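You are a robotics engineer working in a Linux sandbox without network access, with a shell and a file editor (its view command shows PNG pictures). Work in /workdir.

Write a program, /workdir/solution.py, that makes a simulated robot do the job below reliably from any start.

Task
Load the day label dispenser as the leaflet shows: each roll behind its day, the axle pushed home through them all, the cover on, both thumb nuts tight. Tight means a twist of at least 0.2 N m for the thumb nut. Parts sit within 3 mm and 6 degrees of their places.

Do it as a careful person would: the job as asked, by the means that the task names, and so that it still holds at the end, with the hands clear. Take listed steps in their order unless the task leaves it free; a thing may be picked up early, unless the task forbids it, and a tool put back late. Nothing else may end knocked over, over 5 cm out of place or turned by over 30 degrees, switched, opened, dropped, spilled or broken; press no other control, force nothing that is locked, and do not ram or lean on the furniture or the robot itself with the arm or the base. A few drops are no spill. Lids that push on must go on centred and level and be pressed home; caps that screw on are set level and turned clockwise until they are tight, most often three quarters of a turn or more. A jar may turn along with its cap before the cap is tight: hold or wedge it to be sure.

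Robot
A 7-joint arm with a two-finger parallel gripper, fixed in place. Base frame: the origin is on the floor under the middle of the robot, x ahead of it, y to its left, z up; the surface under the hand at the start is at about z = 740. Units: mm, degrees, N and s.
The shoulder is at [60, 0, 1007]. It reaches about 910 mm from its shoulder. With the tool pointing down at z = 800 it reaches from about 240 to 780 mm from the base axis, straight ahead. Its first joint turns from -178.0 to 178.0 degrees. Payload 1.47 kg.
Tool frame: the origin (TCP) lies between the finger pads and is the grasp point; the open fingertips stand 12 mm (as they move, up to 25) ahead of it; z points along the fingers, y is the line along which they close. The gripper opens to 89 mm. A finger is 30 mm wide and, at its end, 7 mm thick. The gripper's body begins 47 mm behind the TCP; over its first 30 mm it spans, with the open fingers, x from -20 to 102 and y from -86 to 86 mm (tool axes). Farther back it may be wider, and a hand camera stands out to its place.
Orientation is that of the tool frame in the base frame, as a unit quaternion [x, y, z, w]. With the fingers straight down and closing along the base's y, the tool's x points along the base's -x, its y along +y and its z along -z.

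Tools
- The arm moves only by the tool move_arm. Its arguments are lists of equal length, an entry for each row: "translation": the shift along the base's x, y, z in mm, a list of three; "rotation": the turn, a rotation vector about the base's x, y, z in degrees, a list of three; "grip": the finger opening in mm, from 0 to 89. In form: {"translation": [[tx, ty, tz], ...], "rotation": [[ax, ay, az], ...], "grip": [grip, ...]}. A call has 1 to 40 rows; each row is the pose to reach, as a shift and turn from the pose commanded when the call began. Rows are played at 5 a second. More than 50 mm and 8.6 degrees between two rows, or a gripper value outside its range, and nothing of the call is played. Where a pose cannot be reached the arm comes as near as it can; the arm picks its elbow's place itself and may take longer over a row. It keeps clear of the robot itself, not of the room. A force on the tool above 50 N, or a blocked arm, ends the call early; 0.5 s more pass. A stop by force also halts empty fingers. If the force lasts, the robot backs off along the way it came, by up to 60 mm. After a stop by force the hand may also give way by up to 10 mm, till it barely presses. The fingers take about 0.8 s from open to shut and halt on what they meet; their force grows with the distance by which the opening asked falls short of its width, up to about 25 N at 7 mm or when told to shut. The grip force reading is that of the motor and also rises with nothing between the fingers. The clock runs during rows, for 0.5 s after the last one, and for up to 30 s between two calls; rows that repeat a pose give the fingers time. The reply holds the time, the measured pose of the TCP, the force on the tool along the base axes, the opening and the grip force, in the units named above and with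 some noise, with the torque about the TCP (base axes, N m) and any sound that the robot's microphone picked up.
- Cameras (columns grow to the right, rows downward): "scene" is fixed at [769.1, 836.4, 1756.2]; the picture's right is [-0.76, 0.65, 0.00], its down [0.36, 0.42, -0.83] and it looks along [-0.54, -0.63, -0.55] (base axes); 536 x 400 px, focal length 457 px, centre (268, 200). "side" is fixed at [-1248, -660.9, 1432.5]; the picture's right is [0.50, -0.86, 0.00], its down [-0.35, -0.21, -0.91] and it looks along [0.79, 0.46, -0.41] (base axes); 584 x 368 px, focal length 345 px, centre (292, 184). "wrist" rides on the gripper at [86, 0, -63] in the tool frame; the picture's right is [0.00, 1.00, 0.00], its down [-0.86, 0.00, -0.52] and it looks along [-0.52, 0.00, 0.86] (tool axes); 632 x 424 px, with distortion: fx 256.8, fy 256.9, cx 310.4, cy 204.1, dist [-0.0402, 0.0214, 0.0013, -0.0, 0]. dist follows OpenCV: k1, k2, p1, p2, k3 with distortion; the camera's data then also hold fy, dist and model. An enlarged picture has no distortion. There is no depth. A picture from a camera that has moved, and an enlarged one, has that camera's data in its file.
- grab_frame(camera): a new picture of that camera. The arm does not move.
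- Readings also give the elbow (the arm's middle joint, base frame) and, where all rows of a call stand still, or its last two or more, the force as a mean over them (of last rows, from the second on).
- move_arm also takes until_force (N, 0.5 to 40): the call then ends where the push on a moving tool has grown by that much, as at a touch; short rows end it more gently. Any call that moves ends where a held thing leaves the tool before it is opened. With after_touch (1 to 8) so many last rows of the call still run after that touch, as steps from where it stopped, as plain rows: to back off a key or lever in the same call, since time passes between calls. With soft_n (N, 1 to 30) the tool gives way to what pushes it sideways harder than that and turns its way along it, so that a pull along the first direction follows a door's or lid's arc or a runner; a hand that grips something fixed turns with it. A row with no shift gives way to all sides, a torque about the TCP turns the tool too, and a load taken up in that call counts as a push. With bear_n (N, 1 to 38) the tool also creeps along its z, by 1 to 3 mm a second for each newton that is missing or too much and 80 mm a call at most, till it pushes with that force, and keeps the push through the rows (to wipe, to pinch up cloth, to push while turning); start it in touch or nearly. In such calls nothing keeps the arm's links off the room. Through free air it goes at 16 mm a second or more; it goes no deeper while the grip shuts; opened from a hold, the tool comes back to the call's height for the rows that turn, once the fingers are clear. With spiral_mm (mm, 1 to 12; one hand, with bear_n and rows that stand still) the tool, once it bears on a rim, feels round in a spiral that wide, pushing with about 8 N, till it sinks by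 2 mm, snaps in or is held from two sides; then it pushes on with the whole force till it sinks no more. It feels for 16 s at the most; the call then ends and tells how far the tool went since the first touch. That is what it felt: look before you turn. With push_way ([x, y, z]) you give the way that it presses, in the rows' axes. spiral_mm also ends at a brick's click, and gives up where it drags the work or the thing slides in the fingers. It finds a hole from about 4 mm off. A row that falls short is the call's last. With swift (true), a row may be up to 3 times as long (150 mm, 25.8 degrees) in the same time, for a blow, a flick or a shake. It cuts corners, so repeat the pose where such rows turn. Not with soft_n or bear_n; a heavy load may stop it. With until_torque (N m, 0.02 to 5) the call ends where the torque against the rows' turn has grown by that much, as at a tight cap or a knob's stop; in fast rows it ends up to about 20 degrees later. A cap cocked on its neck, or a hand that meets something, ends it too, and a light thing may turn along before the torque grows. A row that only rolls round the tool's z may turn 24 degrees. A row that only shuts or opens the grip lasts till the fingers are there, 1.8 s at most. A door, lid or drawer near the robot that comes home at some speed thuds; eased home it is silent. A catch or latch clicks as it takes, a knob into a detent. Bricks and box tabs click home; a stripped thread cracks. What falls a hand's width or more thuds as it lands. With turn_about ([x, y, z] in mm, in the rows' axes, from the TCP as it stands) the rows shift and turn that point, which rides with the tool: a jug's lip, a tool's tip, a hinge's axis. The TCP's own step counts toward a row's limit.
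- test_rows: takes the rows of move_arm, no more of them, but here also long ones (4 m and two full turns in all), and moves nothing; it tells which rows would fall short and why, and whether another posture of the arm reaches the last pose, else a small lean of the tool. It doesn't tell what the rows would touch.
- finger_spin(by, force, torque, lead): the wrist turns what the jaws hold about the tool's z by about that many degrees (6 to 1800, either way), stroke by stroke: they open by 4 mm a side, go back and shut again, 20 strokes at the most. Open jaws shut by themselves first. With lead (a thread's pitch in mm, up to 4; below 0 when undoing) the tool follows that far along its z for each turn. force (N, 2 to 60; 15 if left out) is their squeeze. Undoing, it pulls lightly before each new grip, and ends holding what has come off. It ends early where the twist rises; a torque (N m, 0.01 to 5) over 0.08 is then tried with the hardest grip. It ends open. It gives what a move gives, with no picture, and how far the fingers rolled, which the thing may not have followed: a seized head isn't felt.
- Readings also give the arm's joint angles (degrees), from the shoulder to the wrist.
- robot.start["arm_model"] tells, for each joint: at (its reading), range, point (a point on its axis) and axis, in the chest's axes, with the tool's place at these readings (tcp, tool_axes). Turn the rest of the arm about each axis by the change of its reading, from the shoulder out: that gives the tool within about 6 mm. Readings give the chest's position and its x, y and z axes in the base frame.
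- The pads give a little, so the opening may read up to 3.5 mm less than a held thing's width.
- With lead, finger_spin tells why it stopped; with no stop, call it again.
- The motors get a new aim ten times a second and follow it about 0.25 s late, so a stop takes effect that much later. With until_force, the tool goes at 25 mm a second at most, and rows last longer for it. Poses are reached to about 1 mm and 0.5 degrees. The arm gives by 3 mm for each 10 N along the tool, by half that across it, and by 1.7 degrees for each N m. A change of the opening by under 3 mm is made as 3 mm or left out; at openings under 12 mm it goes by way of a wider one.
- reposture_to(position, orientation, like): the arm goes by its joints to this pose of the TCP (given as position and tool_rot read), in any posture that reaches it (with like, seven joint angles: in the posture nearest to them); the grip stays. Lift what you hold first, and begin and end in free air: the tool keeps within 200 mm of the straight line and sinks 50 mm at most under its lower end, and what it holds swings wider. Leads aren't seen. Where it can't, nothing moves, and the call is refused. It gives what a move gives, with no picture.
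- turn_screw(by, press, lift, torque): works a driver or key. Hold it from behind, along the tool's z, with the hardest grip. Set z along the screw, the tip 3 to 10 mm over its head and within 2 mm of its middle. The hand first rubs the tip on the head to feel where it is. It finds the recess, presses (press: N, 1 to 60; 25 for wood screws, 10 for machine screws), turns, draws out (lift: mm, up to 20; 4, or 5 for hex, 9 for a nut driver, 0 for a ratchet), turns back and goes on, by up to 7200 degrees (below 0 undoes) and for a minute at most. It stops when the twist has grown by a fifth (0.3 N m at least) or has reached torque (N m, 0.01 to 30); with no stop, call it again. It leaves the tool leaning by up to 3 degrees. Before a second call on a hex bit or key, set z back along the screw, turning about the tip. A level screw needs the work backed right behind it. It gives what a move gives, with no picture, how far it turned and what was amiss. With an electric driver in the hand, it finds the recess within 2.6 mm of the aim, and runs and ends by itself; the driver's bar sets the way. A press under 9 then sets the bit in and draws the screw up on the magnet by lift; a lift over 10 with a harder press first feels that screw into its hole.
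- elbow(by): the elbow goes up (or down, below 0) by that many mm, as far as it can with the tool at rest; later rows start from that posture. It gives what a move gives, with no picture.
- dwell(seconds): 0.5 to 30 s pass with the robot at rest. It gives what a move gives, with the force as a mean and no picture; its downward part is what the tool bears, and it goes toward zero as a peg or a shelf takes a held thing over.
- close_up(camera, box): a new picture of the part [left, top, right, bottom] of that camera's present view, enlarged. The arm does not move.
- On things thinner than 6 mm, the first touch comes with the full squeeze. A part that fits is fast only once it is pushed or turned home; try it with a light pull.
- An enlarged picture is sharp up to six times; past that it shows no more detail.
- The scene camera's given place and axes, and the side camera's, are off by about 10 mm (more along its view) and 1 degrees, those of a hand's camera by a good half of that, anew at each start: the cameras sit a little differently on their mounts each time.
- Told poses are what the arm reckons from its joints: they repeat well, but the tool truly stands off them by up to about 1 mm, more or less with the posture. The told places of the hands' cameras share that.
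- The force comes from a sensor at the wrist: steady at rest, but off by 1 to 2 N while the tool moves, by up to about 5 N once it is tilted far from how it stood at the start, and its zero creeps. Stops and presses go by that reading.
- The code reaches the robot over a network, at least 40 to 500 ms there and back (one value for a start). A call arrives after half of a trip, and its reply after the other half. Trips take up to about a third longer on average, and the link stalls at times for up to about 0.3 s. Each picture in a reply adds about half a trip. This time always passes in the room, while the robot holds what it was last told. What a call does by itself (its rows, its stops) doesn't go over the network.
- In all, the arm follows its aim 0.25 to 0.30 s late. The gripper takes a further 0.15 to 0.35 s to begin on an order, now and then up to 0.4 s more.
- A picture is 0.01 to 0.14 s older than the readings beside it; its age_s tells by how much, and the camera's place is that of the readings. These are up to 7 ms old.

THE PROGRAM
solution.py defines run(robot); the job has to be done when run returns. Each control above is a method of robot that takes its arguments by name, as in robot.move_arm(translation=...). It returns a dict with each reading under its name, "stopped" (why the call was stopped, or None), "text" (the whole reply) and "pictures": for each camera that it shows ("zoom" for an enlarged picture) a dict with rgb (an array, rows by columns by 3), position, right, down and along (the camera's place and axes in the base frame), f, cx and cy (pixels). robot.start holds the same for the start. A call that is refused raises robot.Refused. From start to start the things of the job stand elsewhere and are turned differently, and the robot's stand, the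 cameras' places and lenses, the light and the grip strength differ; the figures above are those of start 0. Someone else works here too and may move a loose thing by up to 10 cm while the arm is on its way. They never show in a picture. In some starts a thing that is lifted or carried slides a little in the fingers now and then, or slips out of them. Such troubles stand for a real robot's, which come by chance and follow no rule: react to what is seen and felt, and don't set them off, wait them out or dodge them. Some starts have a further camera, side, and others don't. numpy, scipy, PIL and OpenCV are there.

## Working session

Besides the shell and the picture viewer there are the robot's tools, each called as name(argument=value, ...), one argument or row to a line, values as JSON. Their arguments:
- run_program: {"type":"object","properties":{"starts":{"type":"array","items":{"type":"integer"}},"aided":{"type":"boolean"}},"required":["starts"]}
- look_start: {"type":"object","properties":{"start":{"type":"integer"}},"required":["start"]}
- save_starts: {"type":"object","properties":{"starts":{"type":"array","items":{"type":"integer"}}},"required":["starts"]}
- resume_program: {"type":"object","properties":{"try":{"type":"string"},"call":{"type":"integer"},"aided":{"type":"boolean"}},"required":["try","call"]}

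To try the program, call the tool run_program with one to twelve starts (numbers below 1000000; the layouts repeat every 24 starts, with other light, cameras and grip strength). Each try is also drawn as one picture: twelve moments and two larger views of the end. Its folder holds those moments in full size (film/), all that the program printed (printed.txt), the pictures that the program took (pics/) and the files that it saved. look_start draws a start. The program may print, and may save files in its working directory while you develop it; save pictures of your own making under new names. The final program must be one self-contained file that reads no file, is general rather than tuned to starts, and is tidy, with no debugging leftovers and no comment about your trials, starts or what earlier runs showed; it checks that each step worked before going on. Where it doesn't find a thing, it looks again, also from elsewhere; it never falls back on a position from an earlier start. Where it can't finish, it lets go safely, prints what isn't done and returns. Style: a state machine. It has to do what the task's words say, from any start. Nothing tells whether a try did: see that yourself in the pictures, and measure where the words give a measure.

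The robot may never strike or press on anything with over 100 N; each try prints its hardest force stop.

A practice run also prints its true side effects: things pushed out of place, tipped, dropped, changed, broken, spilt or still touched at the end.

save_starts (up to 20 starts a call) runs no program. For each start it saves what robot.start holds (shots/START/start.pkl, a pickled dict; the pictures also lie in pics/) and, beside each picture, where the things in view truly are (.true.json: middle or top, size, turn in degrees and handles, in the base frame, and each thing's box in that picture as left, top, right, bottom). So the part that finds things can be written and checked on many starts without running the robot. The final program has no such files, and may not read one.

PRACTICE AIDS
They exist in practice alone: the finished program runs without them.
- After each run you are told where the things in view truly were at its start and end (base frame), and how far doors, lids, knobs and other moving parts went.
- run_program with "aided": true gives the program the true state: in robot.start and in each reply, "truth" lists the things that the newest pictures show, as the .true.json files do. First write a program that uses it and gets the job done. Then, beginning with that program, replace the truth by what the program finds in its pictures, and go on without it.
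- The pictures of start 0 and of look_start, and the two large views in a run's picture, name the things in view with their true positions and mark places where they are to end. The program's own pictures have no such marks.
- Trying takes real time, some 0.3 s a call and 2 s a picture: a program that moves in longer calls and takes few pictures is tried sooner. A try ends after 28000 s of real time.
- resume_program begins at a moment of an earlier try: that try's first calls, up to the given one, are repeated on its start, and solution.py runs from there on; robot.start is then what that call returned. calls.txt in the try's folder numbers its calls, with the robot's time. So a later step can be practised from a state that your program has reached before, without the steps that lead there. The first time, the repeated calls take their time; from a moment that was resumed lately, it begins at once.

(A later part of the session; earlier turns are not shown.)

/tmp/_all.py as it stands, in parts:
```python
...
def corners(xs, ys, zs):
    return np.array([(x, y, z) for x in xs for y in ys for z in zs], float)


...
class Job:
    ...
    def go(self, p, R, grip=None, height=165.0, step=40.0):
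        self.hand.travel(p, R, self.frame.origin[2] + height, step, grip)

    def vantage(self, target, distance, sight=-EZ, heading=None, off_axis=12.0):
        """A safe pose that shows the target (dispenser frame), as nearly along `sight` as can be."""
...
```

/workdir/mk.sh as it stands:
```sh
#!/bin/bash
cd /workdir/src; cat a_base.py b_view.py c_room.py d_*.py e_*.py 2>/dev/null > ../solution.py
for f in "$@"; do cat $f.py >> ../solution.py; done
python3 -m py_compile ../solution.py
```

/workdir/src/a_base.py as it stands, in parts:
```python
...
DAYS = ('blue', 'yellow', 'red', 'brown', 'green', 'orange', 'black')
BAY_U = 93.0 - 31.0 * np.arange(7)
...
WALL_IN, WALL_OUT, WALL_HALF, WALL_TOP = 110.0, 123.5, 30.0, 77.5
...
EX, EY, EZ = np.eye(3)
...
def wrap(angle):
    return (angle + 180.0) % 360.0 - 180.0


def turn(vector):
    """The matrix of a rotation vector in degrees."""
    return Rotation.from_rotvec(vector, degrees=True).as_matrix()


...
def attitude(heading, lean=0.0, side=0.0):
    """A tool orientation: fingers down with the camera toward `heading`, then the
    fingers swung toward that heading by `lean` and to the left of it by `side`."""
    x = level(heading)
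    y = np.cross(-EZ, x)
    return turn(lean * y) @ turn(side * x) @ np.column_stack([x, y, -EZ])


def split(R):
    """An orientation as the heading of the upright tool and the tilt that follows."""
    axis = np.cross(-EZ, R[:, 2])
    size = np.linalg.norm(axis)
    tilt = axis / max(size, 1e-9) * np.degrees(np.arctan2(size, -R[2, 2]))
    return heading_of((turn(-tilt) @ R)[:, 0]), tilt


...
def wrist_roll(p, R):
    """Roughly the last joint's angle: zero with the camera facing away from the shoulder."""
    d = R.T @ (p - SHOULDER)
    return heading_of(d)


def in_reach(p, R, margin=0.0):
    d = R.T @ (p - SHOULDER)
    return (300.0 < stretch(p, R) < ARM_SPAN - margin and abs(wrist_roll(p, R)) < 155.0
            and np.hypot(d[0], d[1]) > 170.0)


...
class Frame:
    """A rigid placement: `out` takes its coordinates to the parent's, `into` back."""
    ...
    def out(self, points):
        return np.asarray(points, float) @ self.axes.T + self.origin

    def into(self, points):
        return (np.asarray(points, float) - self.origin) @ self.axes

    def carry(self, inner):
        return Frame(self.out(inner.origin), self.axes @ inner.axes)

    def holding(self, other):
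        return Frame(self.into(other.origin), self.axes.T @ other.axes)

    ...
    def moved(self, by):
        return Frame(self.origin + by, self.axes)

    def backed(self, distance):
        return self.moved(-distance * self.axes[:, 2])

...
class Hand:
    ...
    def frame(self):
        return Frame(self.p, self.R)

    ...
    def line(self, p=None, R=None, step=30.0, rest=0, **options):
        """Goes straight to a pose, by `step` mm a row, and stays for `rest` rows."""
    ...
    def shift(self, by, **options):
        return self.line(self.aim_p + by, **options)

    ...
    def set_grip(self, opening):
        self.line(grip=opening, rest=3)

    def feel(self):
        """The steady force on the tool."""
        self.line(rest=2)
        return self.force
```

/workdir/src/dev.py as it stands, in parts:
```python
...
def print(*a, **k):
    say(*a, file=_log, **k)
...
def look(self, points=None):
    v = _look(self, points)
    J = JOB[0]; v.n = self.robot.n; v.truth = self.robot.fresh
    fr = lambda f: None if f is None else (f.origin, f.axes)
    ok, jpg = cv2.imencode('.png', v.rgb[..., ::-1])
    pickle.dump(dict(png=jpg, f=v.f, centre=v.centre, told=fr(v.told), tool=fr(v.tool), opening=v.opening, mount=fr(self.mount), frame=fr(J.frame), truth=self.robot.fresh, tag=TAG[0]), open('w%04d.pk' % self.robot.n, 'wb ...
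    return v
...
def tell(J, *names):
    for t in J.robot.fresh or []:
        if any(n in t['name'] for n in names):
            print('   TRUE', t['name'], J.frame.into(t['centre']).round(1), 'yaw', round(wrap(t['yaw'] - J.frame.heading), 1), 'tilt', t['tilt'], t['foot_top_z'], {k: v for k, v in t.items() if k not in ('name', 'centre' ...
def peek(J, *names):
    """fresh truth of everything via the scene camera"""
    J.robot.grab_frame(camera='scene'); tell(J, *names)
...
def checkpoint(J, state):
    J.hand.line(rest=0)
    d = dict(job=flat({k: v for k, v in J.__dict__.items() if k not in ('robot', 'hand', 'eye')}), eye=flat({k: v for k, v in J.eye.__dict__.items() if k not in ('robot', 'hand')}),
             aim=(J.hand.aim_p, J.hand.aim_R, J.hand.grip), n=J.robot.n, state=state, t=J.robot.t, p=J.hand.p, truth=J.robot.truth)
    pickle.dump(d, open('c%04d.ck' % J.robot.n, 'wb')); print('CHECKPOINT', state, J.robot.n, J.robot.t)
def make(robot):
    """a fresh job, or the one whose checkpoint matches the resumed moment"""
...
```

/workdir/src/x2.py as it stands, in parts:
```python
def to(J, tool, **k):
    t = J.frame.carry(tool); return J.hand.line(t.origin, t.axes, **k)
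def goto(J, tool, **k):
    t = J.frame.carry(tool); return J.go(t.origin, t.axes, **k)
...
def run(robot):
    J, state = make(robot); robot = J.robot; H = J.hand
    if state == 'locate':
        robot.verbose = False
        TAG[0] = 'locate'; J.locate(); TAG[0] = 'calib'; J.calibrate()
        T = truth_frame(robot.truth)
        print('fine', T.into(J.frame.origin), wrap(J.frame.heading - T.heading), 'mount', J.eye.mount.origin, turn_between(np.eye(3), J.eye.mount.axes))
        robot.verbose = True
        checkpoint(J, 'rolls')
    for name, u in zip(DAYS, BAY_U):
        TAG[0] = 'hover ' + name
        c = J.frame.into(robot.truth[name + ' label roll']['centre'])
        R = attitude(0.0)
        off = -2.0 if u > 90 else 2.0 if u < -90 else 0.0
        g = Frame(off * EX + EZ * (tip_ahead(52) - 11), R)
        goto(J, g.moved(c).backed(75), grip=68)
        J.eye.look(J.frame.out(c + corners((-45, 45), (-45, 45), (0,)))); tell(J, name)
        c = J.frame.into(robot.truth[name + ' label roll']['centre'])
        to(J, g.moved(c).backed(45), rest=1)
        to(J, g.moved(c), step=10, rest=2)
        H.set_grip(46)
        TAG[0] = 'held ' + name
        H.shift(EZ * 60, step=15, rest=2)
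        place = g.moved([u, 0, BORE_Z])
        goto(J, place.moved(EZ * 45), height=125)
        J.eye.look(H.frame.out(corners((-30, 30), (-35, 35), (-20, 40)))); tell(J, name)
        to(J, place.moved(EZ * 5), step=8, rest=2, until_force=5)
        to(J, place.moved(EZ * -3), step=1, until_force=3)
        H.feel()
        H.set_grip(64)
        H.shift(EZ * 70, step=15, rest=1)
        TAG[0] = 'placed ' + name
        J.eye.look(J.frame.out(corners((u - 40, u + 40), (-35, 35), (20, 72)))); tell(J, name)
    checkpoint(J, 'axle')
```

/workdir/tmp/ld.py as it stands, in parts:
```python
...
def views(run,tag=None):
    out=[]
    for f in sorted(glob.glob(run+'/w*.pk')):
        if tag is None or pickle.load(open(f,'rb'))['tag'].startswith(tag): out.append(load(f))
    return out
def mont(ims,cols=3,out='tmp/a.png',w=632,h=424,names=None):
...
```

```bash
cd /workdir && cat runs/008_start1/log.txt | cut -c1-210 | head -120
```

```text
calibrated: 1083 border points, 0.06 mm apart
fine [ 1.08 -0.56  0.37] 0.04459981427822868 mount [-1.53  0.5   4.24] [ 0.25  0.71 -0.05]
   [21 t=46.2] 1  p=[ 74.8  41.4 150.2] F=[ 0.3 -0.2 -0.3] M=[ 0.04  0.06 -0.01] w=88.8 gf=0.0   
CHECKPOINT rolls 21 46.2
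   [22 t=54.5] 38  p=[-321.1   36.   115.4] F=[-0.  -0.2  0.1] M=[0.02 0.01 0.  ] w=68.0 gf=0.1   
   [23 t=55.6] 2  p=[-321.1   35.1  116.2] F=[-0.  -0.2 -0.1] M=[0.04 0.01 0.  ] w=68.0 gf=0.0   
   TRUE blue label roll [-319.1   35.8   29.6] yaw -90.0 tilt 90 [742.0, 798.0] 
   [25 t=56.9] 2  p=[-320.5   35.1   86.2] F=[ 0.1 -0.2 -0.1] M=[0.02 0.01 0.  ] w=68.0 gf=0.1   
   [26 t=59.0] 7  p=[-320.3   35.5   41.6] F=[-0.3 -0.2 -0.1] M=[ 0.05 -0.03  0.  ] w=68.0 gf=0.0   
   [27 t=61.1] 4  p=[-320.8   34.9   42.3] F=[-0.1 -1.4  0.9] M=[-0.02  0.04  0.03] w=51.6 gf=21.1   
   [28 t=63.0] 6  p=[-320.8   35.9  101.7] F=[ 0.1  0.2 -0.5] M=[-0.03 -0.03  0.  ] w=51.6 gf=21.7   
   [29 t=66.7] 15  p=[ 91.5   0.3 102.9] F=[-0.1 -0.1 -0.7] M=[-0.   -0.01 -0.01] w=51.6 gf=21.5   
   [30 t=67.8] 2  p=[ 90.7  -0.9 102.9] F=[ 0.3 -0.1 -0.4] M=[ 0.02  0.04 -0.01] w=51.6 gf=21.9   
   TRUE blue label roll [91.9 -0.5 90.6] yaw -126.0 tilt 88 [803.0, 859.0] 
   [32 t=70.8] 7 {'until_force': 5} p=[90.7 -0.8 62.4] F=[ 0.1 -0.2 -0.8] M=[ 0.02 -0.    0.  ] w=51.6 gf=21.7   
   [33 t=72.6] 8 {'until_force': 3} p=[90.5 -1.2 58.7] F=[ 0.3 -0.3  0.5] M=[ 0.03  0.04 -0.01] w=51.6 gf=21.7 stopped in row 6: the force on the tool changed by as much as was asked; the commanded pose now lie
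   [34 t=73.9] 3  p=[90.5 -1.2 58.7] F=[ 0.2 -0.2  0.4] M=[ 0.04  0.02 -0.01] w=51.6 gf=21.2   
   [35 t=75.8] 4  p=[90.6 -0.2 58.6] F=[ 0.3 -0.2  0.2] M=[0.03 0.03 0.  ] w=63.7 gf=0.1   
   [36 t=77.7] 6  p=[ 90.3  -0.1 128.7] F=[ 0.1 -0.1 -0.3] M=[0.01 0.01 0.  ] w=63.7 gf=0.1   
   TRUE blue label roll [90.9  2.5 45.6] yaw -90.0 tilt 90 [756.0, 815.0] 
   [38 t=81.2] 13  p=[-235.   -49.9  115.7] F=[ 0.3 -0.1 -0.1] M=[ 0.01  0.03 -0.01] w=67.5 gf=0.0   
   TRUE yellow label roll [-235.1  -50.3   29.6] yaw -90.0 tilt 90 [742.0, 798.0] 
   [40 t=82.5] 2  p=[-234.8  -49.3   85.4] F=[ 0.2 -0.3 -0.3] M=[0.05 0.03 0.  ] w=67.5 gf=0.0   
   [41 t=84.6] 7  p=[-234.6  -49.9   40.8] F=[ 0.1 -0.  -0.3] M=[-0.05  0.02  0.  ] w=67.5 gf=0.0   
   [42 t=86.7] 4  p=[-234.4  -50.7   42.1] F=[ 0.  -1.8  0.9] M=[-0.05  0.01  0.  ] w=51.6 gf=21.9   
   [43 t=88.6] 6  p=[-235.   -50.1  100.7] F=[ 0.4  0.2 -0.2] M=[-0.02  0.03 -0.01] w=51.6 gf=21.1   
   [44 t=91.7] 12  p=[ 62.2   0.7 102.8] F=[-0.4  0.2 -0.7] M=[-0.03 -0.07  0.  ] w=51.6 gf=21.7   
   TRUE yellow label roll [61.9  1.5 90.6] yaw -86.0 tilt 90 [803.0, 859.0] 
   [46 t=94.6] 7 {'until_force': 5} p=[62.5  0.9 62.2] F=[ 0.1 -0.2 -0.6] M=[0.04 0.03 0.01] w=51.6 gf=21.5   
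   [47 t=96.5] 8 {'until_force': 3} p=[62.4  0.6 57.8] F=[ 0.4 -0.   0.1] M=[0.   0.03 0.  ] w=51.6 gf=21.8 stopped in row 6: the force on the tool changed by as much as was asked; the commanded pose now lies o
   [48 t=97.8] 3  p=[62.3  0.7 57.8] F=[ 0.2 -0.1  0. ] M=[0.   0.01 0.  ] w=51.6 gf=21.8   
   [49 t=99.7] 4  p=[62.3  0.7 57.8] F=[ 0.1 -0.1  0. ] M=[ 0.03 -0.01  0.  ] w=63.7 gf=0.1   
   [50 t=101.6] 6  p=[ 62.3   0.7 127.9] F=[-0.1  0.  -0.3] M=[-0.   -0.01 -0.01] w=63.7 gf=0.1   
   TRUE yellow label roll [61.9  2.5 45.6] yaw -90.0 tilt 90 [757.0, 815.0] 
   [52 t=105.9] 17  p=[-374.9   36.3  115.7] F=[ 0.1 -0.3  0. ] M=[ 0.04 -0.   -0.01] w=67.5 gf=0.0   
   [53 t=107.0] 2  p=[-376.2   35.2  116. ] F=[-0.2  0.   0. ] M=[-0.   -0.04  0.  ] w=67.5 gf=0.0   
   TRUE red label roll [-375.1   35.9   29.6] yaw -90.0 tilt 90 [742.0, 798.0] 
   [55 t=108.3] 2  p=[-375.5   35.8   85.4] F=[ 0.2  0.1 -0.6] M=[-0.02  0.02  0.  ] w=67.5 gf=0.1   
   [56 t=110.4] 7  p=[-375.4   35.5   41.4] F=[ 0.1 -0.1 -0.2] M=[0.03 0.01 0.  ] w=67.5 gf=0.0   
   [57 t=112.5] 4  p=[-375.7   34.9   41.5] F=[ 0.  -1.1  0.4] M=[0.   0.03 0.02] w=51.6 gf=21.9   
   [58 t=114.4] 6  p=[-375.6   35.7  101.3] F=[ 0.1 -0.2 -0.9] M=[ 0.05 -0.03  0.  ] w=51.6 gf=21.4   
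   [59 t=118.1] 15  p=[ 31.2  -0.2 102.3] F=[ 0.   0.  -0.7] M=[ 0.    0.   -0.01] w=51.6 gf=21.0   
   [60 t=119.2] 2  p=[ 30.   -0.4 102.4] F=[-0.1 -0.2 -0.6] M=[ 0.02 -0.02 -0.01] w=51.6 gf=21.8   
   TRUE red label roll [29.9  0.5 90.6] yaw -109.0 tilt 89 [804.0, 858.0] 
   [62 t=122.1] 7 {'until_force': 5} p=[30.4 -0.2 62.6] F=[-0.  -0.1 -0.6] M=[-0.   -0.04  0.  ] w=51.6 gf=22.0   
   [63 t=124.3] 8 {'until_force': 3} p=[30.  -0.4 57.2] F=[ 0.2 -0.2  0. ] M=[-0.01  0.02  0.  ] w=51.6 gf=21.6 stopped in row 8: the force on the tool changed by as much as was asked; the commanded pose now li
   [64 t=125.6] 3  p=[30.  -0.3 57.2] F=[ 0.  -0.2  0. ] M=[0.03 0.01 0.  ] w=51.6 gf=21.8   
   [65 t=127.7] 4  p=[30.  -0.3 57.2] F=[ 0.1 -0.1 -0.1] M=[0.01 0.01 0.  ] w=63.7 gf=0.1   
   [66 t=129.6] 6  p=[ 29.9  -0.2 127.7] F=[ 0.1 -0.2 -0.4] M=[ 0.04  0.02 -0.02] w=63.7 gf=0.1   
   TRUE red label roll [29.9  1.5 45.6] yaw -91.0 tilt 90 [758.0, 814.0] 
   [68 t=132.7] 11  p=[-207.2   36.6  116.4] F=[-0.1 -0.1  0. ] M=[ 0.02 -0.03  0.  ] w=67.5 gf=0.1   
   [69 t=133.8] 2  p=[-206.9   35.4  115.5] F=[ 0.2 -0.2 -0.5] M=[ 0.02  0.02 -0.01] w=67.5 gf=0.0   
   TRUE brown label roll [-207.1   35.7   29.6] yaw -90.0 tilt 90 [742.0, 798.0] 
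   [71 t=135.1] 2  p=[-206.2   35.3   85.7] F=[ 0.1 -0.2 -0.1] M=[0.02 0.01 0.  ] w=67.5 gf=0.1   
   [72 t=137.2] 7  p=[-206.1   35.1   40.4] F=[-0.1 -0.1 -0.4] M=[-0.01  0.    0.01] w=67.5 gf=0.2   
   [73 t=139.3] 4  p=[-206.1   34.8   40.8] F=[ 0.  -0.5 -0.1] M=[0.04 0.03 0.  ] w=51.6 gf=22.2   
   [74 t=141.2] 6  p=[-206.9   35.   100.8] F=[ 0.2  0.  -0.4] M=[ 0.01 -0.01 -0.01] w=51.6 gf=21.8   
   [75 t=143.7] 9  p=[  0.8  -0.6 101.6] F=[ 0.2 -0.5 -0.8] M=[ 0.08  0.03 -0.01] w=50.8 gf=16.2   
   [76 t=144.8] 2  p=[ -0.6  -0.6 102.5] F=[ 0.3 -0.3 -0.8] M=[ 0.05  0.04 -0.01] w=50.8 gf=16.1   
   TRUE brown label roll [-2.1 -0.4 96.6] yaw -165.0 tilt 39 [808.0, 866.0] 
   [78 t=147.2] 7 {'until_force': 5} p=[-1.5 -0.  75.2] F=[-0.1 -0.3 -0.4] M=[ 0.06 -0.01  0.  ] w=50.8 gf=16.3 stopped in row 5: the force on the tool changed by as much as was asked; the commanded pose now li
   [79 t=148.5] 21 {'until_force': 3} p=[-1.4 -0.4 75.3] F=[-0.8  0.1 -0.1] M=[ 0.02 -0.04  0.  ] w=50.8 gf=16.4 stopped in row 3: the force on the tool changed by as much as was asked; the commanded pose now l
   [80 t=149.8] 3  p=[-0.5 -0.4 75.8] F=[-1.1  0.   0.4] M=[ 0.06 -0.06  0.  ] w=50.8 gf=16.5   
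   [81 t=151.7] 4  p=[-0.5 -0.3 75.8] F=[-0.4 -0.2 -0.2] M=[ 0.03 -0.03 -0.01] w=64.0 gf=0.0   
   [82 t=153.6] 6  p=[ -0.4   0.4 145.2] F=[-0.2  0.  -0.1] M=[-0.01 -0.04 -0.01] w=64.0 gf=0.1   
   TRUE brown label roll [-2.1  0.6 56.6] yaw -156.0 tilt 63 [764.0, 830.0] 
   [84 t=157.5] 14  p=[-346.2  -50.4  115.8] F=[-0.  -0.5 -0.1] M=[ 0.05 -0.   -0.01] w=68.0 gf=0.1   
   [85 t=158.6] 2  p=[-347.2  -49.6  116.1] F=[ 0.2 -0.5 -0.2] M=[ 0.06  0.03 -0.01] w=68.0 gf=0.0   
   TRUE green label roll [-347.1  -50.2   29.6] yaw -90.0 tilt 90 [742.0, 798.0] 
   [87 t=160.0] 2  p=[-347.6  -49.8   86.3] F=[-0.  -0.2 -0.2] M=[ 0.02 -0.   -0.01] w=68.0 gf=0.0   
   [88 t=162.1] 7  p=[-346.9  -49.8   41. ] F=[-0.  -0.2 -0.3] M=[ 0.05 -0.01 -0.01] w=68.0 gf=0.1   
   [89 t=164.2] 4  p=[-346.7  -50.7   42.6] F=[-0.  -1.6  1.1] M=[-0.04  0.01 -0.02] w=51.6 gf=20.8   
   [90 t=166.1] 6  p=[-347.2  -49.5  100.9] F=[ 0.2  0.1 -0.2] M=[-0.03  0.01 -0.01] w=51.6 gf=20.8   
   [91 t=169.2] 12  p=[-30.6   1.3 102.6] F=[-0.1  0.  -0.4] M=[-0.   -0.02  0.  ] w=51.6 gf=20.7   
   [92 t=170.3] 2  p=[-31.8  -1.  102.6] F=[-0.2 -0.3 -0.6] M=[ 0.04 -0.04 -0.01] w=51.6 gf=20.8   
   TRUE green label roll [-32.1  -0.4  89.6] yaw -90.0 tilt 90 [802.0, 858.0] 
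   [94 t=173.2] 7 {'until_force': 5} p=[-31.5  -0.4  62.2] F=[-0.1 -0.  -0.4] M=[-0.01 -0.04 -0.01] w=51.6 gf=21.2   
   [95 t=175.4] 8 {'until_force': 3} p=[-31.1  -1.1  58.4] F=[-0.  -0.4  0. ] M=[0.04 0.01 0.  ] w=51.6 gf=20.6 stopped in row 8: the force on the tool changed by as much as was asked; the commanded pose now li
   [96 t=176.7] 3  p=[-31.1  -1.1  58.4] F=[-0.1 -0.4 -0. ] M=[ 0.02 -0.01  0.  ] w=51.6 gf=20.9   
   [97 t=178.5] 4  p=[-31.1  -1.1  58.4] F=[-0.  -0.2 -0.1] M=[ 0.02 -0.02  0.  ] w=63.7 gf=0.1   
   [98 t=180.4] 6  p=[-31.2  -0.5 128. ] F=[-0.3  0.  -0.3] M=[-0.   -0.06  0.01] w=63.7 gf=0.1   
   TRUE green label roll [-31.1   2.6  45.6] yaw -90.0 tilt 90 [755.0, 816.0] 
   [100 t=183.6] 11  p=[-263.5   36.1  115.7] F=[-0.  -0.2 -0.1] M=[ 0.02 -0.    0.  ] w=67.5 gf=0.0   
   TRUE orange label roll [-263.1   35.8   29.6] yaw -90.0 tilt 90 [742.0, 798.0] 
   [102 t=184.8] 2  p=[-263.1   36.3   84.7] F=[-0.1 -0.1  0. ] M=[ 0.01 -0.02  0.  ] w=67.5 gf=0.0   
   [103 t=187.0] 7  p=[-263.3   36.2   40.6] F=[ 0.3 -0.4 -0.2] M=[0.05 0.05 0.  ] w=67.5 gf=0.0   
   [104 t=189.1] 4  p=[-263.2   35.7   41.3] F=[ 0.3 -1.6  1.2] M=[ 0.    0.01 -0.02] w=51.6 gf=22.0   
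   [105 t=190.9] 6  p=[-263.7   35.9  101. ] F=[-0.  -0.1 -0.3] M=[ 0.03  0.01 -0.01] w=51.6 gf=21.5   
   [106 t=194.0] 9  p=[-62.4   0.5 102. ] F=[ 0.1 -0.  -0.5] M=[0. 0. 0.] w=51.6 gf=16.4   
   TRUE orange label roll [-62.1   1.6  98.6] yaw -174.0 tilt 39 [811.0, 866.0] 
   [108 t=196.5] 7 {'until_force': 5} p=[-62.8   0.1  74.2] F=[-1.  -0.1  0.5] M=[ 0.04 -0.07  0.01] w=51.6 gf=17.4 stopped in row 5: the force on the tool changed by as much as was asked; the commanded pose no
   [109 t=197.9] 20 {'until_force': 3} p=[-62.8  -0.1  74.2] F=[-0.4 -0.1  0.4] M=[0.06 0.03 0.  ] w=51.6 gf=16.6 stopped in row 4: the force on the tool changed by as much as was asked; the commanded pose now 
   [110 t=199.2] 3  p=[-63.    0.1  74.1] F=[-0.2 -0.4  0.1] M=[ 0.02 -0.   -0.01] w=51.6 gf=17.1   
   [111 t=201.3] 4  p=[-63.    0.1  74.1] F=[ 0.1 -0.3 -0.1] M=[ 0.03  0.03 -0.01] w=63.7 gf=0.0   
   [112 t=203.2] 6  p=[-63.1   0.7 143.9] F=[-0.1 -0.2 -0.4] M=[ 0.01 -0.02 -0.01] w=63.7 gf=0.1   
   TRUE orange label roll [-63.1   0.6  56.6] yaw -155.0 tilt 65 [764.0, 830.0] 
   [114 t=206.3] 11  p=[-289.   -49.5  115.6] F=[-0.  -0.3 -0.2] M=[ 0.05 -0.01 -0.01] w=67.5 gf=0.1   
   TRUE black label roll [-291.1  -50.2   29.6] yaw -90.0 tilt 90 [742.0, 798.0] 
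   [116 t=207.8] 2  p=[-288.7  -50.    85.8] F=[-0.  -0.4 -0.1] M=[ 0.05 -0.   -0.01] w=67.5 gf=0.1   
   [117 t=209.9] 7  p=[-288.6  -49.5   41.2] F=[-0.  -0.3 -0.3] M=[ 0.01 -0.02 -0.01] w=67.5 gf=0.1   
   [118 t=212.0] 4  p=[-288.5  -50.4   41.6] F=[-0.  -0.8  0.7] M=[ 0.07 -0.02 -0.01] w=51.6 gf=21.4   
   [119 t=213.9] 6  p=[-288.3  -49.7  100.9] F=[-0.1 -0.1 -0.5] M=[ 0.03 -0.01 -0.01] w=51.6 gf=21.9   
   [120 t=216.4] 9  p=[-86.6   1.2 101.7] F=[3.3 0.9 0. ] M=[-0.   -0.03 -0.03] w=51.6 gf=21.1   
   [121 t=217.4] 2  p=[-86.7   1.  101.8] F=[8.4 3.1 0. ] M=[ 0.02 -0.08 -0.09] w=51.6 gf=21.5   
   TRUE black label roll [-88.1   1.6  97.6] yaw 179.0 tilt 39 [811.0, 865.0] 
   [123 t=219.1] 7 {'until_force': 5} p=[-86.5   0.3  93.1] F=[ 0.1 -0.1 -0.4] M=[ 0.01  0.02 -0.01] w=51.6 gf=21.9 stopped in row 3: the force on the tool changed by as much as was asked; the commanded pose no
   [124 t=220.8] 39 {'until_force': 3} p=[-85.6  -0.4  91.4] F=[ 0.9 -0.1 -0.3] M=[ 0.01 -0.02 -0.01] w=51.6 gf=21.5 stopped in row 5: the force on the tool changed by as much as was asked; the commanded pose n
   [125 t=222.1] 3  p=[-85.8  -0.4  91.6] F=[2.3 0.  0.3] M=[ 0.02 -0.04 -0.01] w=51.6 gf=21.4   
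   [126 t=224.0] 4  p=[-86.9  -0.7  91.6] F=[ 0.3 -0.2 -0.2] M=[ 0.02 -0.04 -0.01] w=63.7 gf=0.1   
   [127 t=225.9] 6  p=[-86.8  -0.5 162. ] F=[0.1 0.1 0. ] M=[-0.02  0.01 -0.01] w=63.7 gf=0.0   
   TRUE black label roll [-85.1   0.6  85.6] yaw 179.0 tilt 35 [800.0, 851.0] 
   [129 t=227.0] 1  p=[-86.8  -0.4 161.7] F=[ 0.  -0.1 -0. ] M=[-0.01  0.01  0.  ] w=63.7 gf=0.1   
CHECKPOINT axle 129 227.0
```

```bash
cd /workdir && cat > /tmp/q.py <<'E'
exec(open('tmp/ld.py').read())
V=views('runs/008_start1')
V=[v for v in V if v.tag.split()[0] in ('hover','held','placed')]
mont(V[:12],3,w=474,h=318)
E
python3 /tmp/q.py
```

```text
(no output)
```

View /workdir/tmp/a.png

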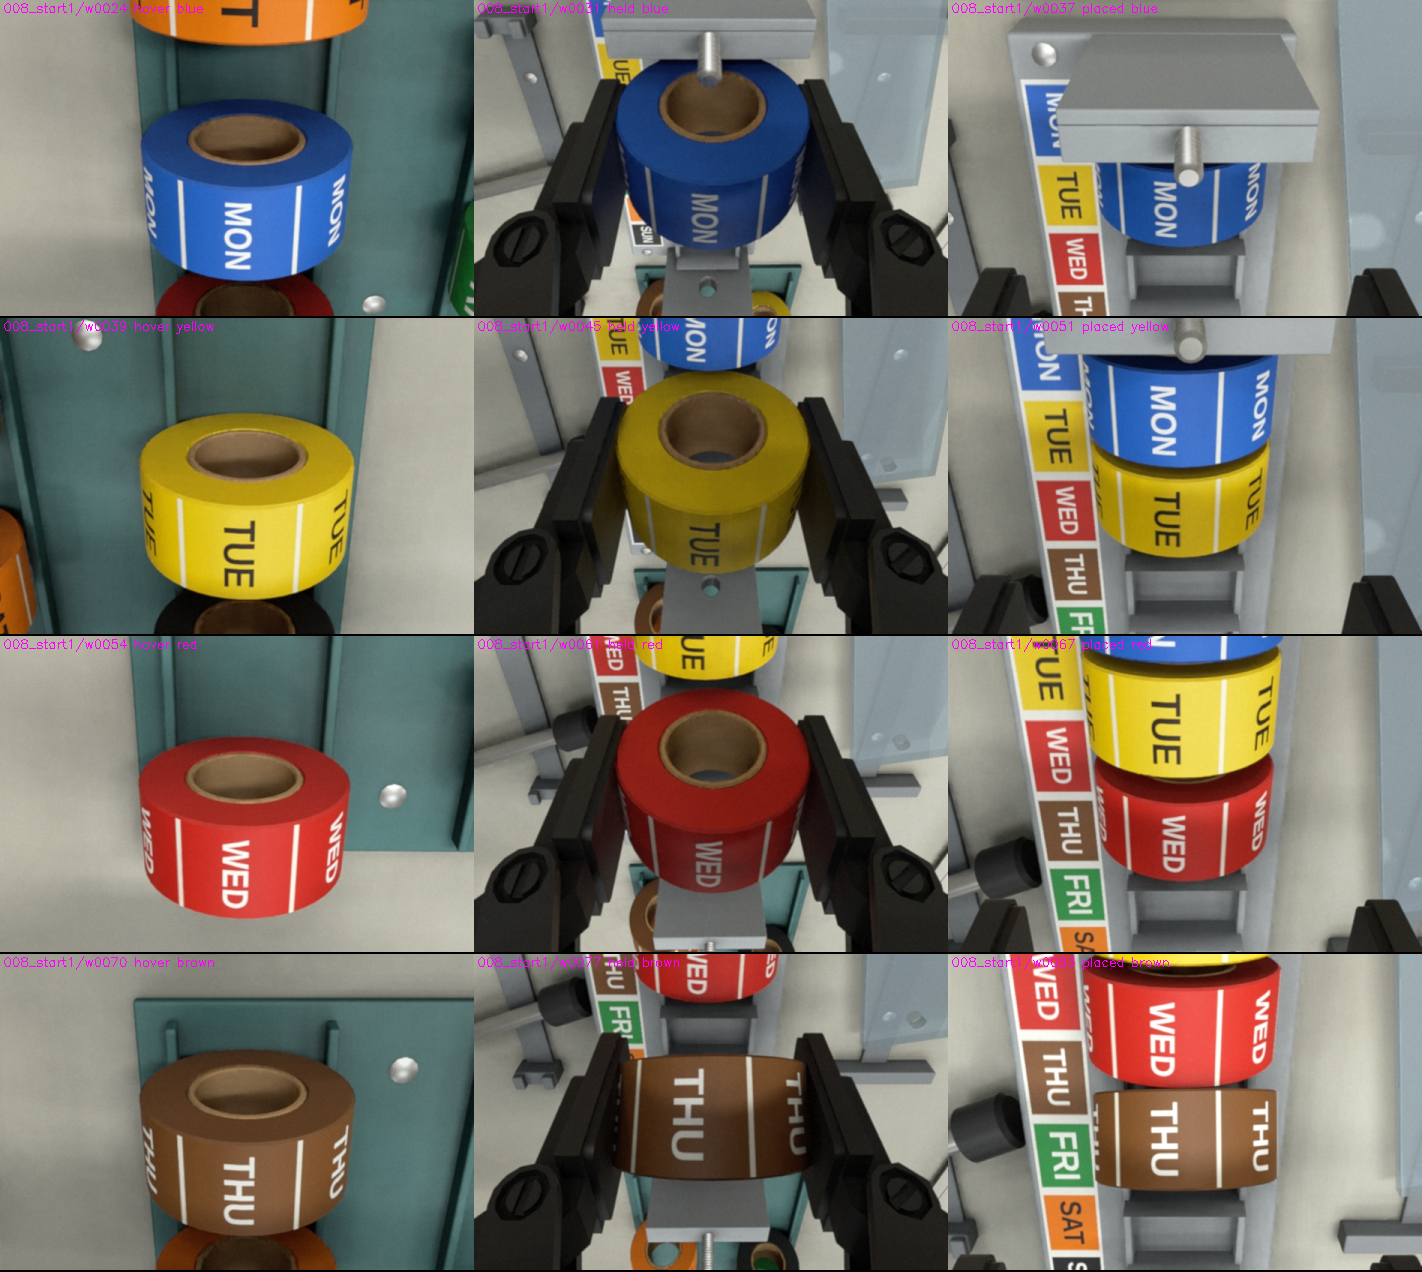

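```bash
cd /workdir && python3 - <<'E'
s=open('src/x2.py').read()
s=s.replace("goto(J, place.moved(EZ * 45), height=125)","goto(J, place.moved(EZ * 45), height=160)")
s=s.replace("    for name, u in zip(DAYS, BAY_U):","    for name, u in zip(DAYS, BAY_U):\n        if state not in ('locate', 'rolls'): break")
s=s.replace("    checkpoint(J, 'axle')\n",'''    if state in ('locate', 'rolls'):
        checkpoint(J, 'axle'); state = 'axle'
    if state == 'axle':
        peek(J, 'axle', 'roll')
        t = robot.truth['axle rod']; c = J.frame.into(t['centre']); h = wrap(t['yaw'] + 180 - J.frame.heading)
        R = attitude(h)
        if not in_reach(J.frame.out(c), J.frame.axes @ R): print('roll', wrist_roll(J.frame.out(c), J.frame.axes @ R))
        g = Frame(np.array([c[0], c[1], 1.5 + 25]), R)
        goto(J, g.backed(75), grip=36)
        TAG[0] = 'hover axle'; J.eye.look(); tell(J, 'axle'); H.feel()
        to(J, g.backed(15), step=12, rest=1)
        to(J, g, step=2, rest=2, until_force=4)
        H.set_grip(0)
        H.shift(EZ * 80, step=10, rest=4)
        TAG[0] = 'held axle'; J.eye.look(); tell(J, 'axle')
        pre = Frame([-WALL_OUT - 131 - 12, 0, 46 + 18.5], attitude(0))
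        goto(J, pre.moved(EZ * 60), height=150)
        to(J, pre, step=10, rest=4)
        J.eye.look(); tell(J, 'axle')
        checkpoint(J, 'insert')
''')
open('src/x2.py','w').write(s)
E
./mk.sh dev x2
```

```text
(no output)
```

run_program(
  starts=[1],
  aided=true,
)

```text
start 1: the program ran to its end; ended at 270 s after 142 calls; force stops 0; side effects: dl axle is still touched; picture: runs/009_start1/film.png
truly, at the start (base frame, mm): blue label roll middle [570.0, -343.0, 770.0], turned 0.0 degrees; yellow label roll middle [656.0, -259.0, 770.0], turned 0.0 degrees; red label roll middle [570.0, -399.0, 770.0], turned 0.0 degrees; brown label roll middle [570.0, -231.0, 770.0], turned 0.0 degrees; green label roll middle [656.0, -371.0, 770.0], turned 0.0 degrees; orange label roll middle [570.0, -287.0, 770.0], turned 0.0 degrees; black label roll middle [656.0, -315.0, 770.0], turned 0.0 degrees; axle rod middle [421.0, -94.0, 748.0], turned 22.0 degrees; clear cover middle [691.0, 57.0, 755.0], turned -79.0 degrees; thumb nut middle [473.0, -265.0, 748.0], turned -72.0 degrees; thumb nut middle [380.0, -232.0, 748.0], turned -95.0 degrees
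truly, at the end (base frame, mm): blue label roll middle [604.0, 68.0, 786.0], turned 0.0 degrees; yellow label roll middle [604.0, 38.0, 786.0], turned 0.0 degrees; red label roll middle [603.0, 7.0, 786.0], turned 0.0 degrees; brown label roll middle [604.0, -24.0, 786.0], turned 0.0 degrees; green label roll middle [603.0, -56.0, 786.0], turned 0.0 degrees; orange label roll middle [604.0, -86.0, 786.0], turned 0.0 degrees; black label roll middle [603.0, -117.0, 786.0], turned 0.0 degrees; axle rod middle [605.0, -293.0, 786.0], turned -90.0 degrees; clear cover middle [691.0, 57.0, 755.0], turned -79.0 degrees; thumb nut middle [473.0, -265.0, 748.0], turned -72.0 degrees; thumb nut middle [380.0, -232.0, 748.0], turned -95.0 degrees; day label leaflet middle [895.0, -69.0, 873.0], turned -94.0 degrees
```

```bash
cd /workdir && grep -E "TRUE|CHECK" runs/009_start1/log.txt | cut -c1-150 | head -30; sed -n '/CHECKPOINT axle/,$p' runs/009_start1/log.txt | grep -v "label roll" | cut -c1-200; cat > /tmp/q.py <<'E'
exec(open('tmp/ld.py').read())
V=views('runs/009_start1')
V=[v for v in V if 'axle' in v.tag or v.tag=='placed black']
mont(V,2)
E
python3 /tmp/q.py
```

```text
CHECKPOINT rolls 25 50.8
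   TRUE blue label roll [-319.    36.1   29.9] yaw -90.1 tilt 90 [742.0, 798.0] 
   TRUE blue label roll [91.9  0.4 91.9] yaw -91.1 tilt 90 [805.0, 858.0] 
   TRUE blue label roll [91.9  1.4 45.9] yaw -90.1 tilt 90 [758.0, 814.0] 
   TRUE yellow label roll [-235.2  -50.    29.9] yaw -90.1 tilt 90 [742.0, 798.0] 
   TRUE yellow label roll [61.9  0.5 90.9] yaw -87.1 tilt 90 [805.0, 858.0] 
   TRUE yellow label roll [61.9  1.5 45.9] yaw -90.1 tilt 90 [758.0, 814.0] 
   TRUE red label roll [-375.    36.2   29.9] yaw -90.1 tilt 90 [742.0, 798.0] 
   TRUE red label roll [30.9  0.5 89.9] yaw -90.1 tilt 90 [802.0, 857.0] 
   TRUE red label roll [30.9  2.5 45.9] yaw -90.1 tilt 90 [757.0, 815.0] 
   TRUE brown label roll [-207.    35.9   29.9] yaw -90.1 tilt 90 [742.0, 798.0] 
   TRUE brown label roll [-0.1  0.6 90.9] yaw -91.1 tilt 90 [805.0, 858.0] 
   TRUE brown label roll [-0.1  1.6 45.9] yaw -90.1 tilt 90 [758.0, 814.0] 
   TRUE green label roll [-347.2  -49.9   29.9] yaw -90.1 tilt 90 [742.0, 798.0] 
   TRUE green label roll [-32.1   0.6  90.9] yaw -95.1 tilt 90 [804.0, 858.0] 
   TRUE green label roll [-32.1   2.6  45.9] yaw -90.1 tilt 90 [757.0, 815.0] 
   TRUE orange label roll [-263.    36.    29.9] yaw -90.1 tilt 90 [742.0, 798.0] 
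   TRUE orange label roll [-62.1   0.7  90.9] yaw -90.1 tilt 90 [804.0, 857.0] 
   TRUE orange label roll [-62.1   1.7  45.9] yaw -90.1 tilt 90 [758.0, 814.0] 
   TRUE black label roll [-291.2  -49.9   29.9] yaw -90.1 tilt 90 [742.0, 798.0] 
   TRUE black label roll [-93.1   0.7  90.9] yaw -90.1 tilt 90 [803.0, 858.0] 
   TRUE black label roll [-93.1   2.7  45.9] yaw -90.1 tilt 90 [756.0, 815.0] 
CHECKPOINT axle 127 232.8
   TRUE blue label roll [91.9  1.4 45.9] yaw -90.1 tilt 90 [758.0, 814.0] 
   TRUE yellow label roll [61.9  1.5 45.9] yaw -90.1 tilt 90 [758.0, 814.0] 
   TRUE red label roll [30.9  2.5 45.9] yaw -90.1 tilt 90 [757.0, 815.0] 
   TRUE brown label roll [-0.1  1.6 45.9] yaw -90.1 tilt 90 [758.0, 814.0] 
   TRUE green label roll [-32.1   2.6  45.9] yaw -90.1 tilt 90 [757.0, 815.0] 
   TRUE orange label roll [-62.1   1.7  45.9] yaw -90.1 tilt 90 [758.0, 814.0] 
   TRUE black label roll [-93.1   2.7  45.9] yaw -90.1 tilt 90 [756.0, 815.0] 
CHECKPOINT axle 127 232.8
   TRUE axle rod [-69.8 184.7   7.9] yaw -68.1 tilt 1 [734.0, 762.0] 
roll -143.40497275801386
   [129 t=241.8] 40  p=[-72.  171.5 164.7] F=[-0.1 -0.3 -0.4] M=[ 0.04 -0.03 -0.01] w=35.6 gf=0.0   
   [130 t=243.7] 6  p=[-69.5 184.5 101. ] F=[ 0.1 -0.2 -0.3] M=[ 0.03 -0.    0.  ] w=35.6 gf=0.0   
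   TRUE axle rod [-69.8 184.7   7.9] yaw -68.1 tilt 1 [734.0, 762.0] 
   [132 t=245.2] 3  p=[-69.5 184.5 101.2] F=[-0.  -0.2 -0.3] M=[0.03 0.01 0.  ] w=35.6 gf=0.1   
   [133 t=247.0] 6  p=[-69.9 184.7  41.3] F=[-0.2 -0.4  0. ] M=[ 0.06 -0.04 -0.01] w=35.6 gf=0.0   
   [134 t=249.7] 10 {'until_force': 4} p=[-69.8 184.4  26.7] F=[-0.2 -0.3 -0. ] M=[ 0.05 -0.01  0.  ] w=35.6 gf=0.0   
   [135 t=251.8] 4  p=[-69.8 184.4  26.8] F=[-0.1 -0.4  0.1] M=[-0.   -0.04 -0.02] w=10.0 gf=27.8   
   [136 t=254.9] 12  p=[-69.8 184.2 106. ] F=[-0.3 -0.2 -1.4] M=[ 0.08 -0.03 -0.01] w=10.0 gf=28.6   
   TRUE axle rod [-69.8 183.7  86.9] yaw -68.1 tilt 1 [813.0, 842.0] 
   [138 t=264.0] 40  p=[-243.8   14.5  149.4] F=[-0.1 -0.4 -1.6] M=[ 0.05 -0.03 -0.01] w=10.0 gf=27.4   
   [139 t=265.9] 6  p=[-266.5    0.1  124.3] F=[-0.1 -0.3 -1.5] M=[ 0.04 -0.06 -0.01] w=10.0 gf=27.4   
   [140 t=268.6] 10  p=[-267.     0.3   64.3] F=[-0.  -0.4 -1.6] M=[ 0.04 -0.05  0.01] w=10.0 gf=28.1   
   TRUE axle rod [-269.1    1.    45.9] yaw 179.9 tilt 2 [771.0, 800.0] 
   [142 t=269.7] 1  p=[-267.     0.3   64.3] F=[ 0.1 -0.3 -1.5] M=[ 0.02 -0.05  0.01] w=10.0 gf=28.0   
CHECKPOINT insert 142 269.7
```

View /workdir/tmp/a.png

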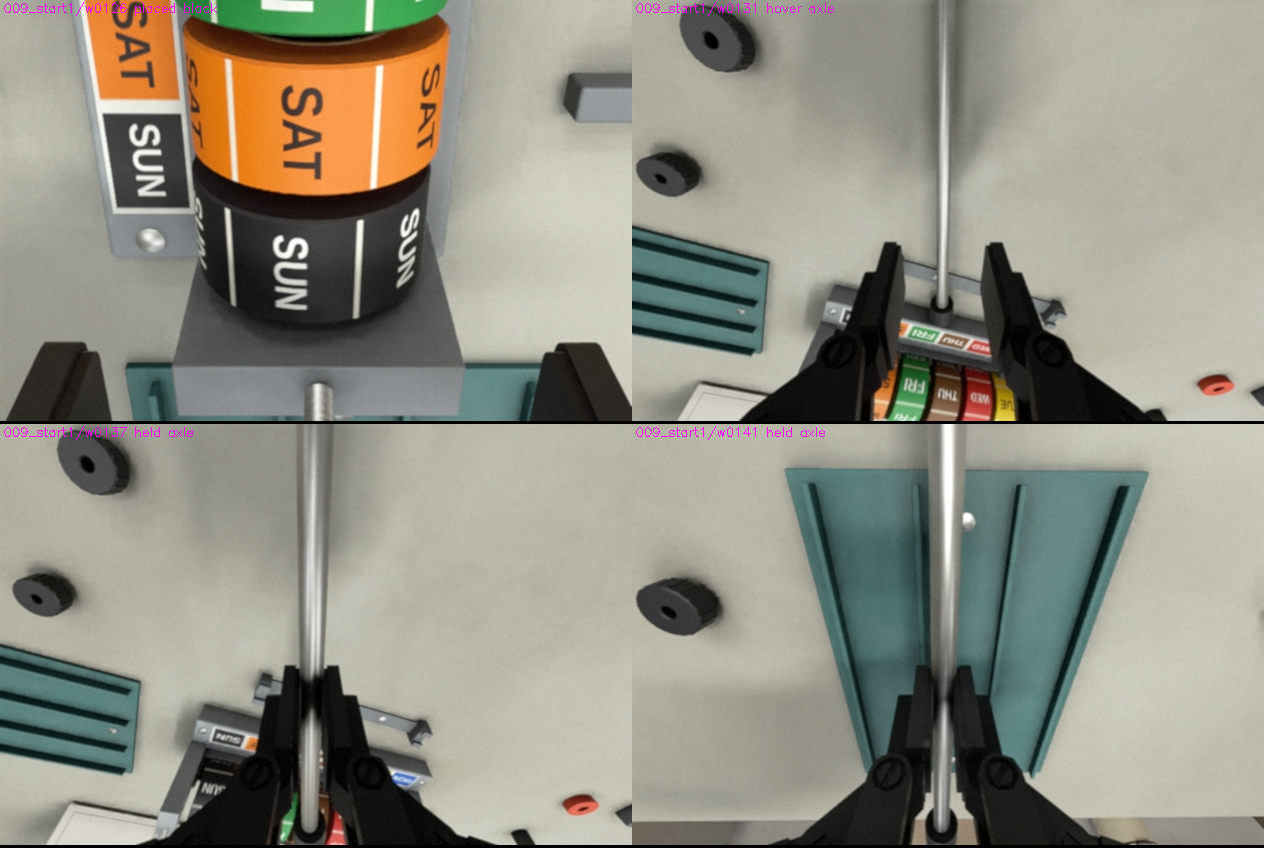

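```bash
cd /workdir && cat > src/x3.py <<'E'
def to(J, tool, **k):
    t = J.frame.carry(tool); return J.hand.line(t.origin, t.axes, **k)
def goto(J, tool, **k):
    t = J.frame.carry(tool); return J.go(t.origin, t.axes, **k)
def tool_now(J): return J.frame.holding(J.hand.frame)
def aim_now(J): return J.frame.holding(Frame(J.hand.aim_p, J.hand.aim_R))
def run(robot):
    J, state = make(robot); robot = J.robot; H = J.hand
    U = J.frame.axes[:, 0]
    pre = Frame([-WALL_OUT - 131 - 6, 0, 46 + 18.5], turn(-1.5 * EY) @ attitude(0))
    to(J, pre, rest=3); peek(J, 'axle')
    ok = H.shift(U * 14, step=1, until_force=3); H.feel(); peek(J, 'axle')
    if not ok:
        H.line(rest=30, bear_n=10, spiral_mm=6, push_way=U.tolist()); print(H.reply['text'][:900]); H.feel(); peek(J, 'axle')
    for k in range(5):
        left = -WALL_OUT - 18 - tool_now(J).origin[0]
        if left < 1: break
        H.shift(U * min(30, left), step=3, until_force=5); H.feel(); peek(J, 'axle')
    checkpoint(J, 'half')
    H.set_grip(30); peek(J, 'axle', 'roll')
    H.shift(EZ * 40, step=10); peek(J, 'axle')
    TAG[0] = 'half'
    J.go(*J.vantage(np.array([-180, 0, 46.]), 200, sight=(0, -0.5, -1), heading=90)); J.eye.look(J.frame.out(corners((-280, -100), (-20, 20), (46,)))); tell(J, 'axle')
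    checkpoint(J, 'regrip')
E
./mk.sh dev x3
```

```text
(no output)
```

resume_program(
  try="009_start1",
  call=142,
  aided=true,
)

```text
start 1: the program ran to its end; ended at 309 s after 26 calls; force stops 0; side effects: none; picture: runs/010_start1/film.png
truly, at the start (base frame, mm): blue label roll middle [570.0, -343.0, 770.0], turned 0.0 degrees; yellow label roll middle [656.0, -259.0, 770.0], turned 0.0 degrees; red label roll middle [570.0, -399.0, 770.0], turned 0.0 degrees; brown label roll middle [570.0, -231.0, 770.0], turned 0.0 degrees; green label roll middle [656.0, -371.0, 770.0], turned 0.0 degrees; orange label roll middle [570.0, -287.0, 770.0], turned 0.0 degrees; black label roll middle [656.0, -315.0, 770.0], turned 0.0 degrees; axle rod middle [421.0, -94.0, 748.0], turned 22.0 degrees; clear cover middle [691.0, 57.0, 755.0], turned -79.0 degrees; thumb nut middle [473.0, -265.0, 748.0], turned -72.0 degrees; thumb nut middle [380.0, -232.0, 748.0], turned -95.0 degrees
truly, at the end (base frame, mm): blue label roll middle [604.0, 68.0, 786.0], turned 0.0 degrees; yellow label roll middle [604.0, 38.0, 786.0], turned 0.0 degrees; red label roll middle [603.0, 7.0, 786.0], turned 0.0 degrees; brown label roll middle [604.0, -24.0, 786.0], turned -1.0 degrees; green label roll middle [604.0, -60.0, 790.0], turned 25.0 degrees; orange label roll middle [605.0, -87.0, 787.0], turned 40.0 degrees; black label roll middle [603.0, -117.0, 786.0], turned 0.0 degrees; axle rod middle [605.0, -167.0, 783.0], turned -90.0 degrees; clear cover middle [691.0, 57.0, 755.0], turned -79.0 degrees; thumb nut middle [473.0, -265.0, 748.0], turned -72.0 degrees; thumb nut middle [380.0, -232.0, 748.0], turned -95.0 degrees;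 day label leaflet middle [895.0, -69.0, 873.0], turned -94.0 degrees
resume from /workdir/runs/009_start1/c0142.ck 0.10000000000002274
```

```bash
cd /workdir && d=$(ls -d runs/*/ | tail -1); echo $d; cut -c1-330 $d/log.txt; tail -3 $d/calls.txt | cut -c1-200
```

```text
runs/010_start1/
   [143 t=271.1] 4  p=[-260.6   -0.1   64.6] F=[-0.3 -0.2 -1.8] M=[ 0.04 -0.12 -0.01] w=10.0 gf=27.7   
   TRUE axle rod [-262.1    1.    45.9] yaw 179.9 tilt 1 [775.0, 797.0] 
   [145 t=275.1] 15 {'until_force': 3} p=[-247.     0.2   64.8] F=[-0.1 -0.4 -1.6] M=[ 0.06 -0.06  0.01] w=10.0 gf=28.1   
   [146 t=276.4] 3  p=[-247.     0.2   64.7] F=[-0.1 -0.3 -1.6] M=[ 0.04 -0.04  0.  ] w=10.0 gf=27.6   
   TRUE axle rod [-248.1    1.    45.9] yaw 179.9 tilt 1 [775.0, 797.0] 
   [148 t=279.3] 10 {'until_force': 5} p=[-216.4   -0.3   64.7] F=[-0.  -0.2 -1.5] M=[ 0.02 -0.05  0.  ] w=10.0 gf=28.3   
   [149 t=280.6] 3  p=[-216.6   -0.3   64.7] F=[-0.  -0.2 -1.6] M=[ 0.04 -0.02  0.  ] w=10.0 gf=28.3   
   TRUE axle rod [-218.1    0.9   45.9] yaw 179.9 tilt 1 [775.0, 797.0] 
   [151 t=283.4] 10 {'until_force': 5} p=[-186.4   -0.    65. ] F=[-0.1 -0.5 -1.4] M=[ 0.07 -0.06  0.  ] w=10.0 gf=27.7   
   [152 t=284.7] 3  p=[-186.6   -0.    64.8] F=[-0.3 -0.5 -1.4] M=[ 0.06 -0.1   0.  ] w=10.0 gf=27.8   
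   TRUE axle rod [-188.1    0.9   45.9] yaw 179.9 tilt 1 [775.0, 797.0] 
   [154 t=287.6] 10 {'until_force': 5} p=[-156.6   -0.2   64.5] F=[-0.3 -0.1 -1.5] M=[ 0.01 -0.09  0.  ] w=10.0 gf=27.5   
   [155 t=288.9] 3  p=[-156.9   -0.1   64.3] F=[-0.3 -0.1 -1.5] M=[ 0.02 -0.09  0.  ] w=10.0 gf=27.5   
   TRUE axle rod [-158.1    0.8   45.9] yaw 179.9 tilt 1 [774.0, 797.0] 
   [157 t=291.0] 6 {'until_force': 5} p=[-140.8   -0.    64.2] F=[-0.1 -0.1 -1.6] M=[-0.   -0.06  0.  ] w=10.0 gf=27.9   
   [158 t=292.3] 3  p=[-141.1   -0.    64.1] F=[-0.3 -0.  -1.6] M=[-0.   -0.09  0.  ] w=10.0 gf=28.3   
   TRUE axle rod [-142.1    0.8   45.9] yaw 179.9 tilt 1 [774.0, 797.0] 
   [160 t=293.4] 1  p=[-141.1   -0.    64.1] F=[-0.3 -0.  -1.6] M=[-0.01 -0.1   0.  ] w=10.0 gf=27.7   
CHECKPOINT half 160 293.4
   [161 t=295.3] 4  p=[-141.1    0.1   64.1] F=[-0.1 -0.1 -0.3] M=[ 0.01 -0.03  0.  ] w=30.0 gf=0.1   
   TRUE blue label roll [91.9  1.4 45.9] yaw -90.1 tilt 90 [758.0, 814.0] 
   TRUE yellow label roll [61.9  1.5 45.9] yaw -90.1 tilt 90 [758.0, 814.0] 
   TRUE red label roll [30.9  2.5 45.9] yaw -90.1 tilt 90 [757.0, 815.0] 
   TRUE brown label roll [-0.1  1.6 45.9] yaw -91.1 tilt 90 [758.0, 814.0] 
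   TRUE green label roll [-36.1   1.6  49.9] yaw -65.1 tilt 98 [756.0, 823.0] 
   TRUE orange label roll [-63.1   0.7  46.9] yaw -50.1 tilt 94 [758.0, 815.0] 
   TRUE black label roll [-93.1   2.7  45.9] yaw -90.1 tilt 90 [756.0, 815.0] 
   TRUE axle rod [-143.1    0.8   42.9] yaw 179.9 tilt 8 [753.0, 812.0] 
   [163 t=297.0] 4  p=[-141.2    0.1  104.2] F=[-0.1 -0.1 -0.1] M=[ 0.02 -0.02  0.01] w=30.0 gf=0.2   
   TRUE axle rod [-143.1    0.8   42.9] yaw 179.9 tilt 8 [753.0, 812.0] 
   [165 t=305.9] 40  p=[-158.4    9.   171.2] F=[-0.3 -0.2 -0.2] M=[ 0.01 -0.04 -0.01] w=30.0 gf=0.0   
   [166 t=308.0] 7  p=[-161.    10.4  172. ] F=[-0.3 -0.2  0. ] M=[ 0.01 -0.04  0.01] w=30.0 gf=0.0   
   TRUE axle rod [-143.1    0.8   42.9] yaw 179.9 tilt 8 [753.0, 812.0] 
   [168 t=309.1] 1  p=[-161.    10.5  171.9] F=[-0.4 -0.1 -0. ] M=[ 0.01 -0.06  0.  ] w=30.0 gf=0.0   
CHECKPOINT regrip 168 309.1
166 308.0 s move_arm
167 308.2 s close_up
168 309.1 s move_arm
```

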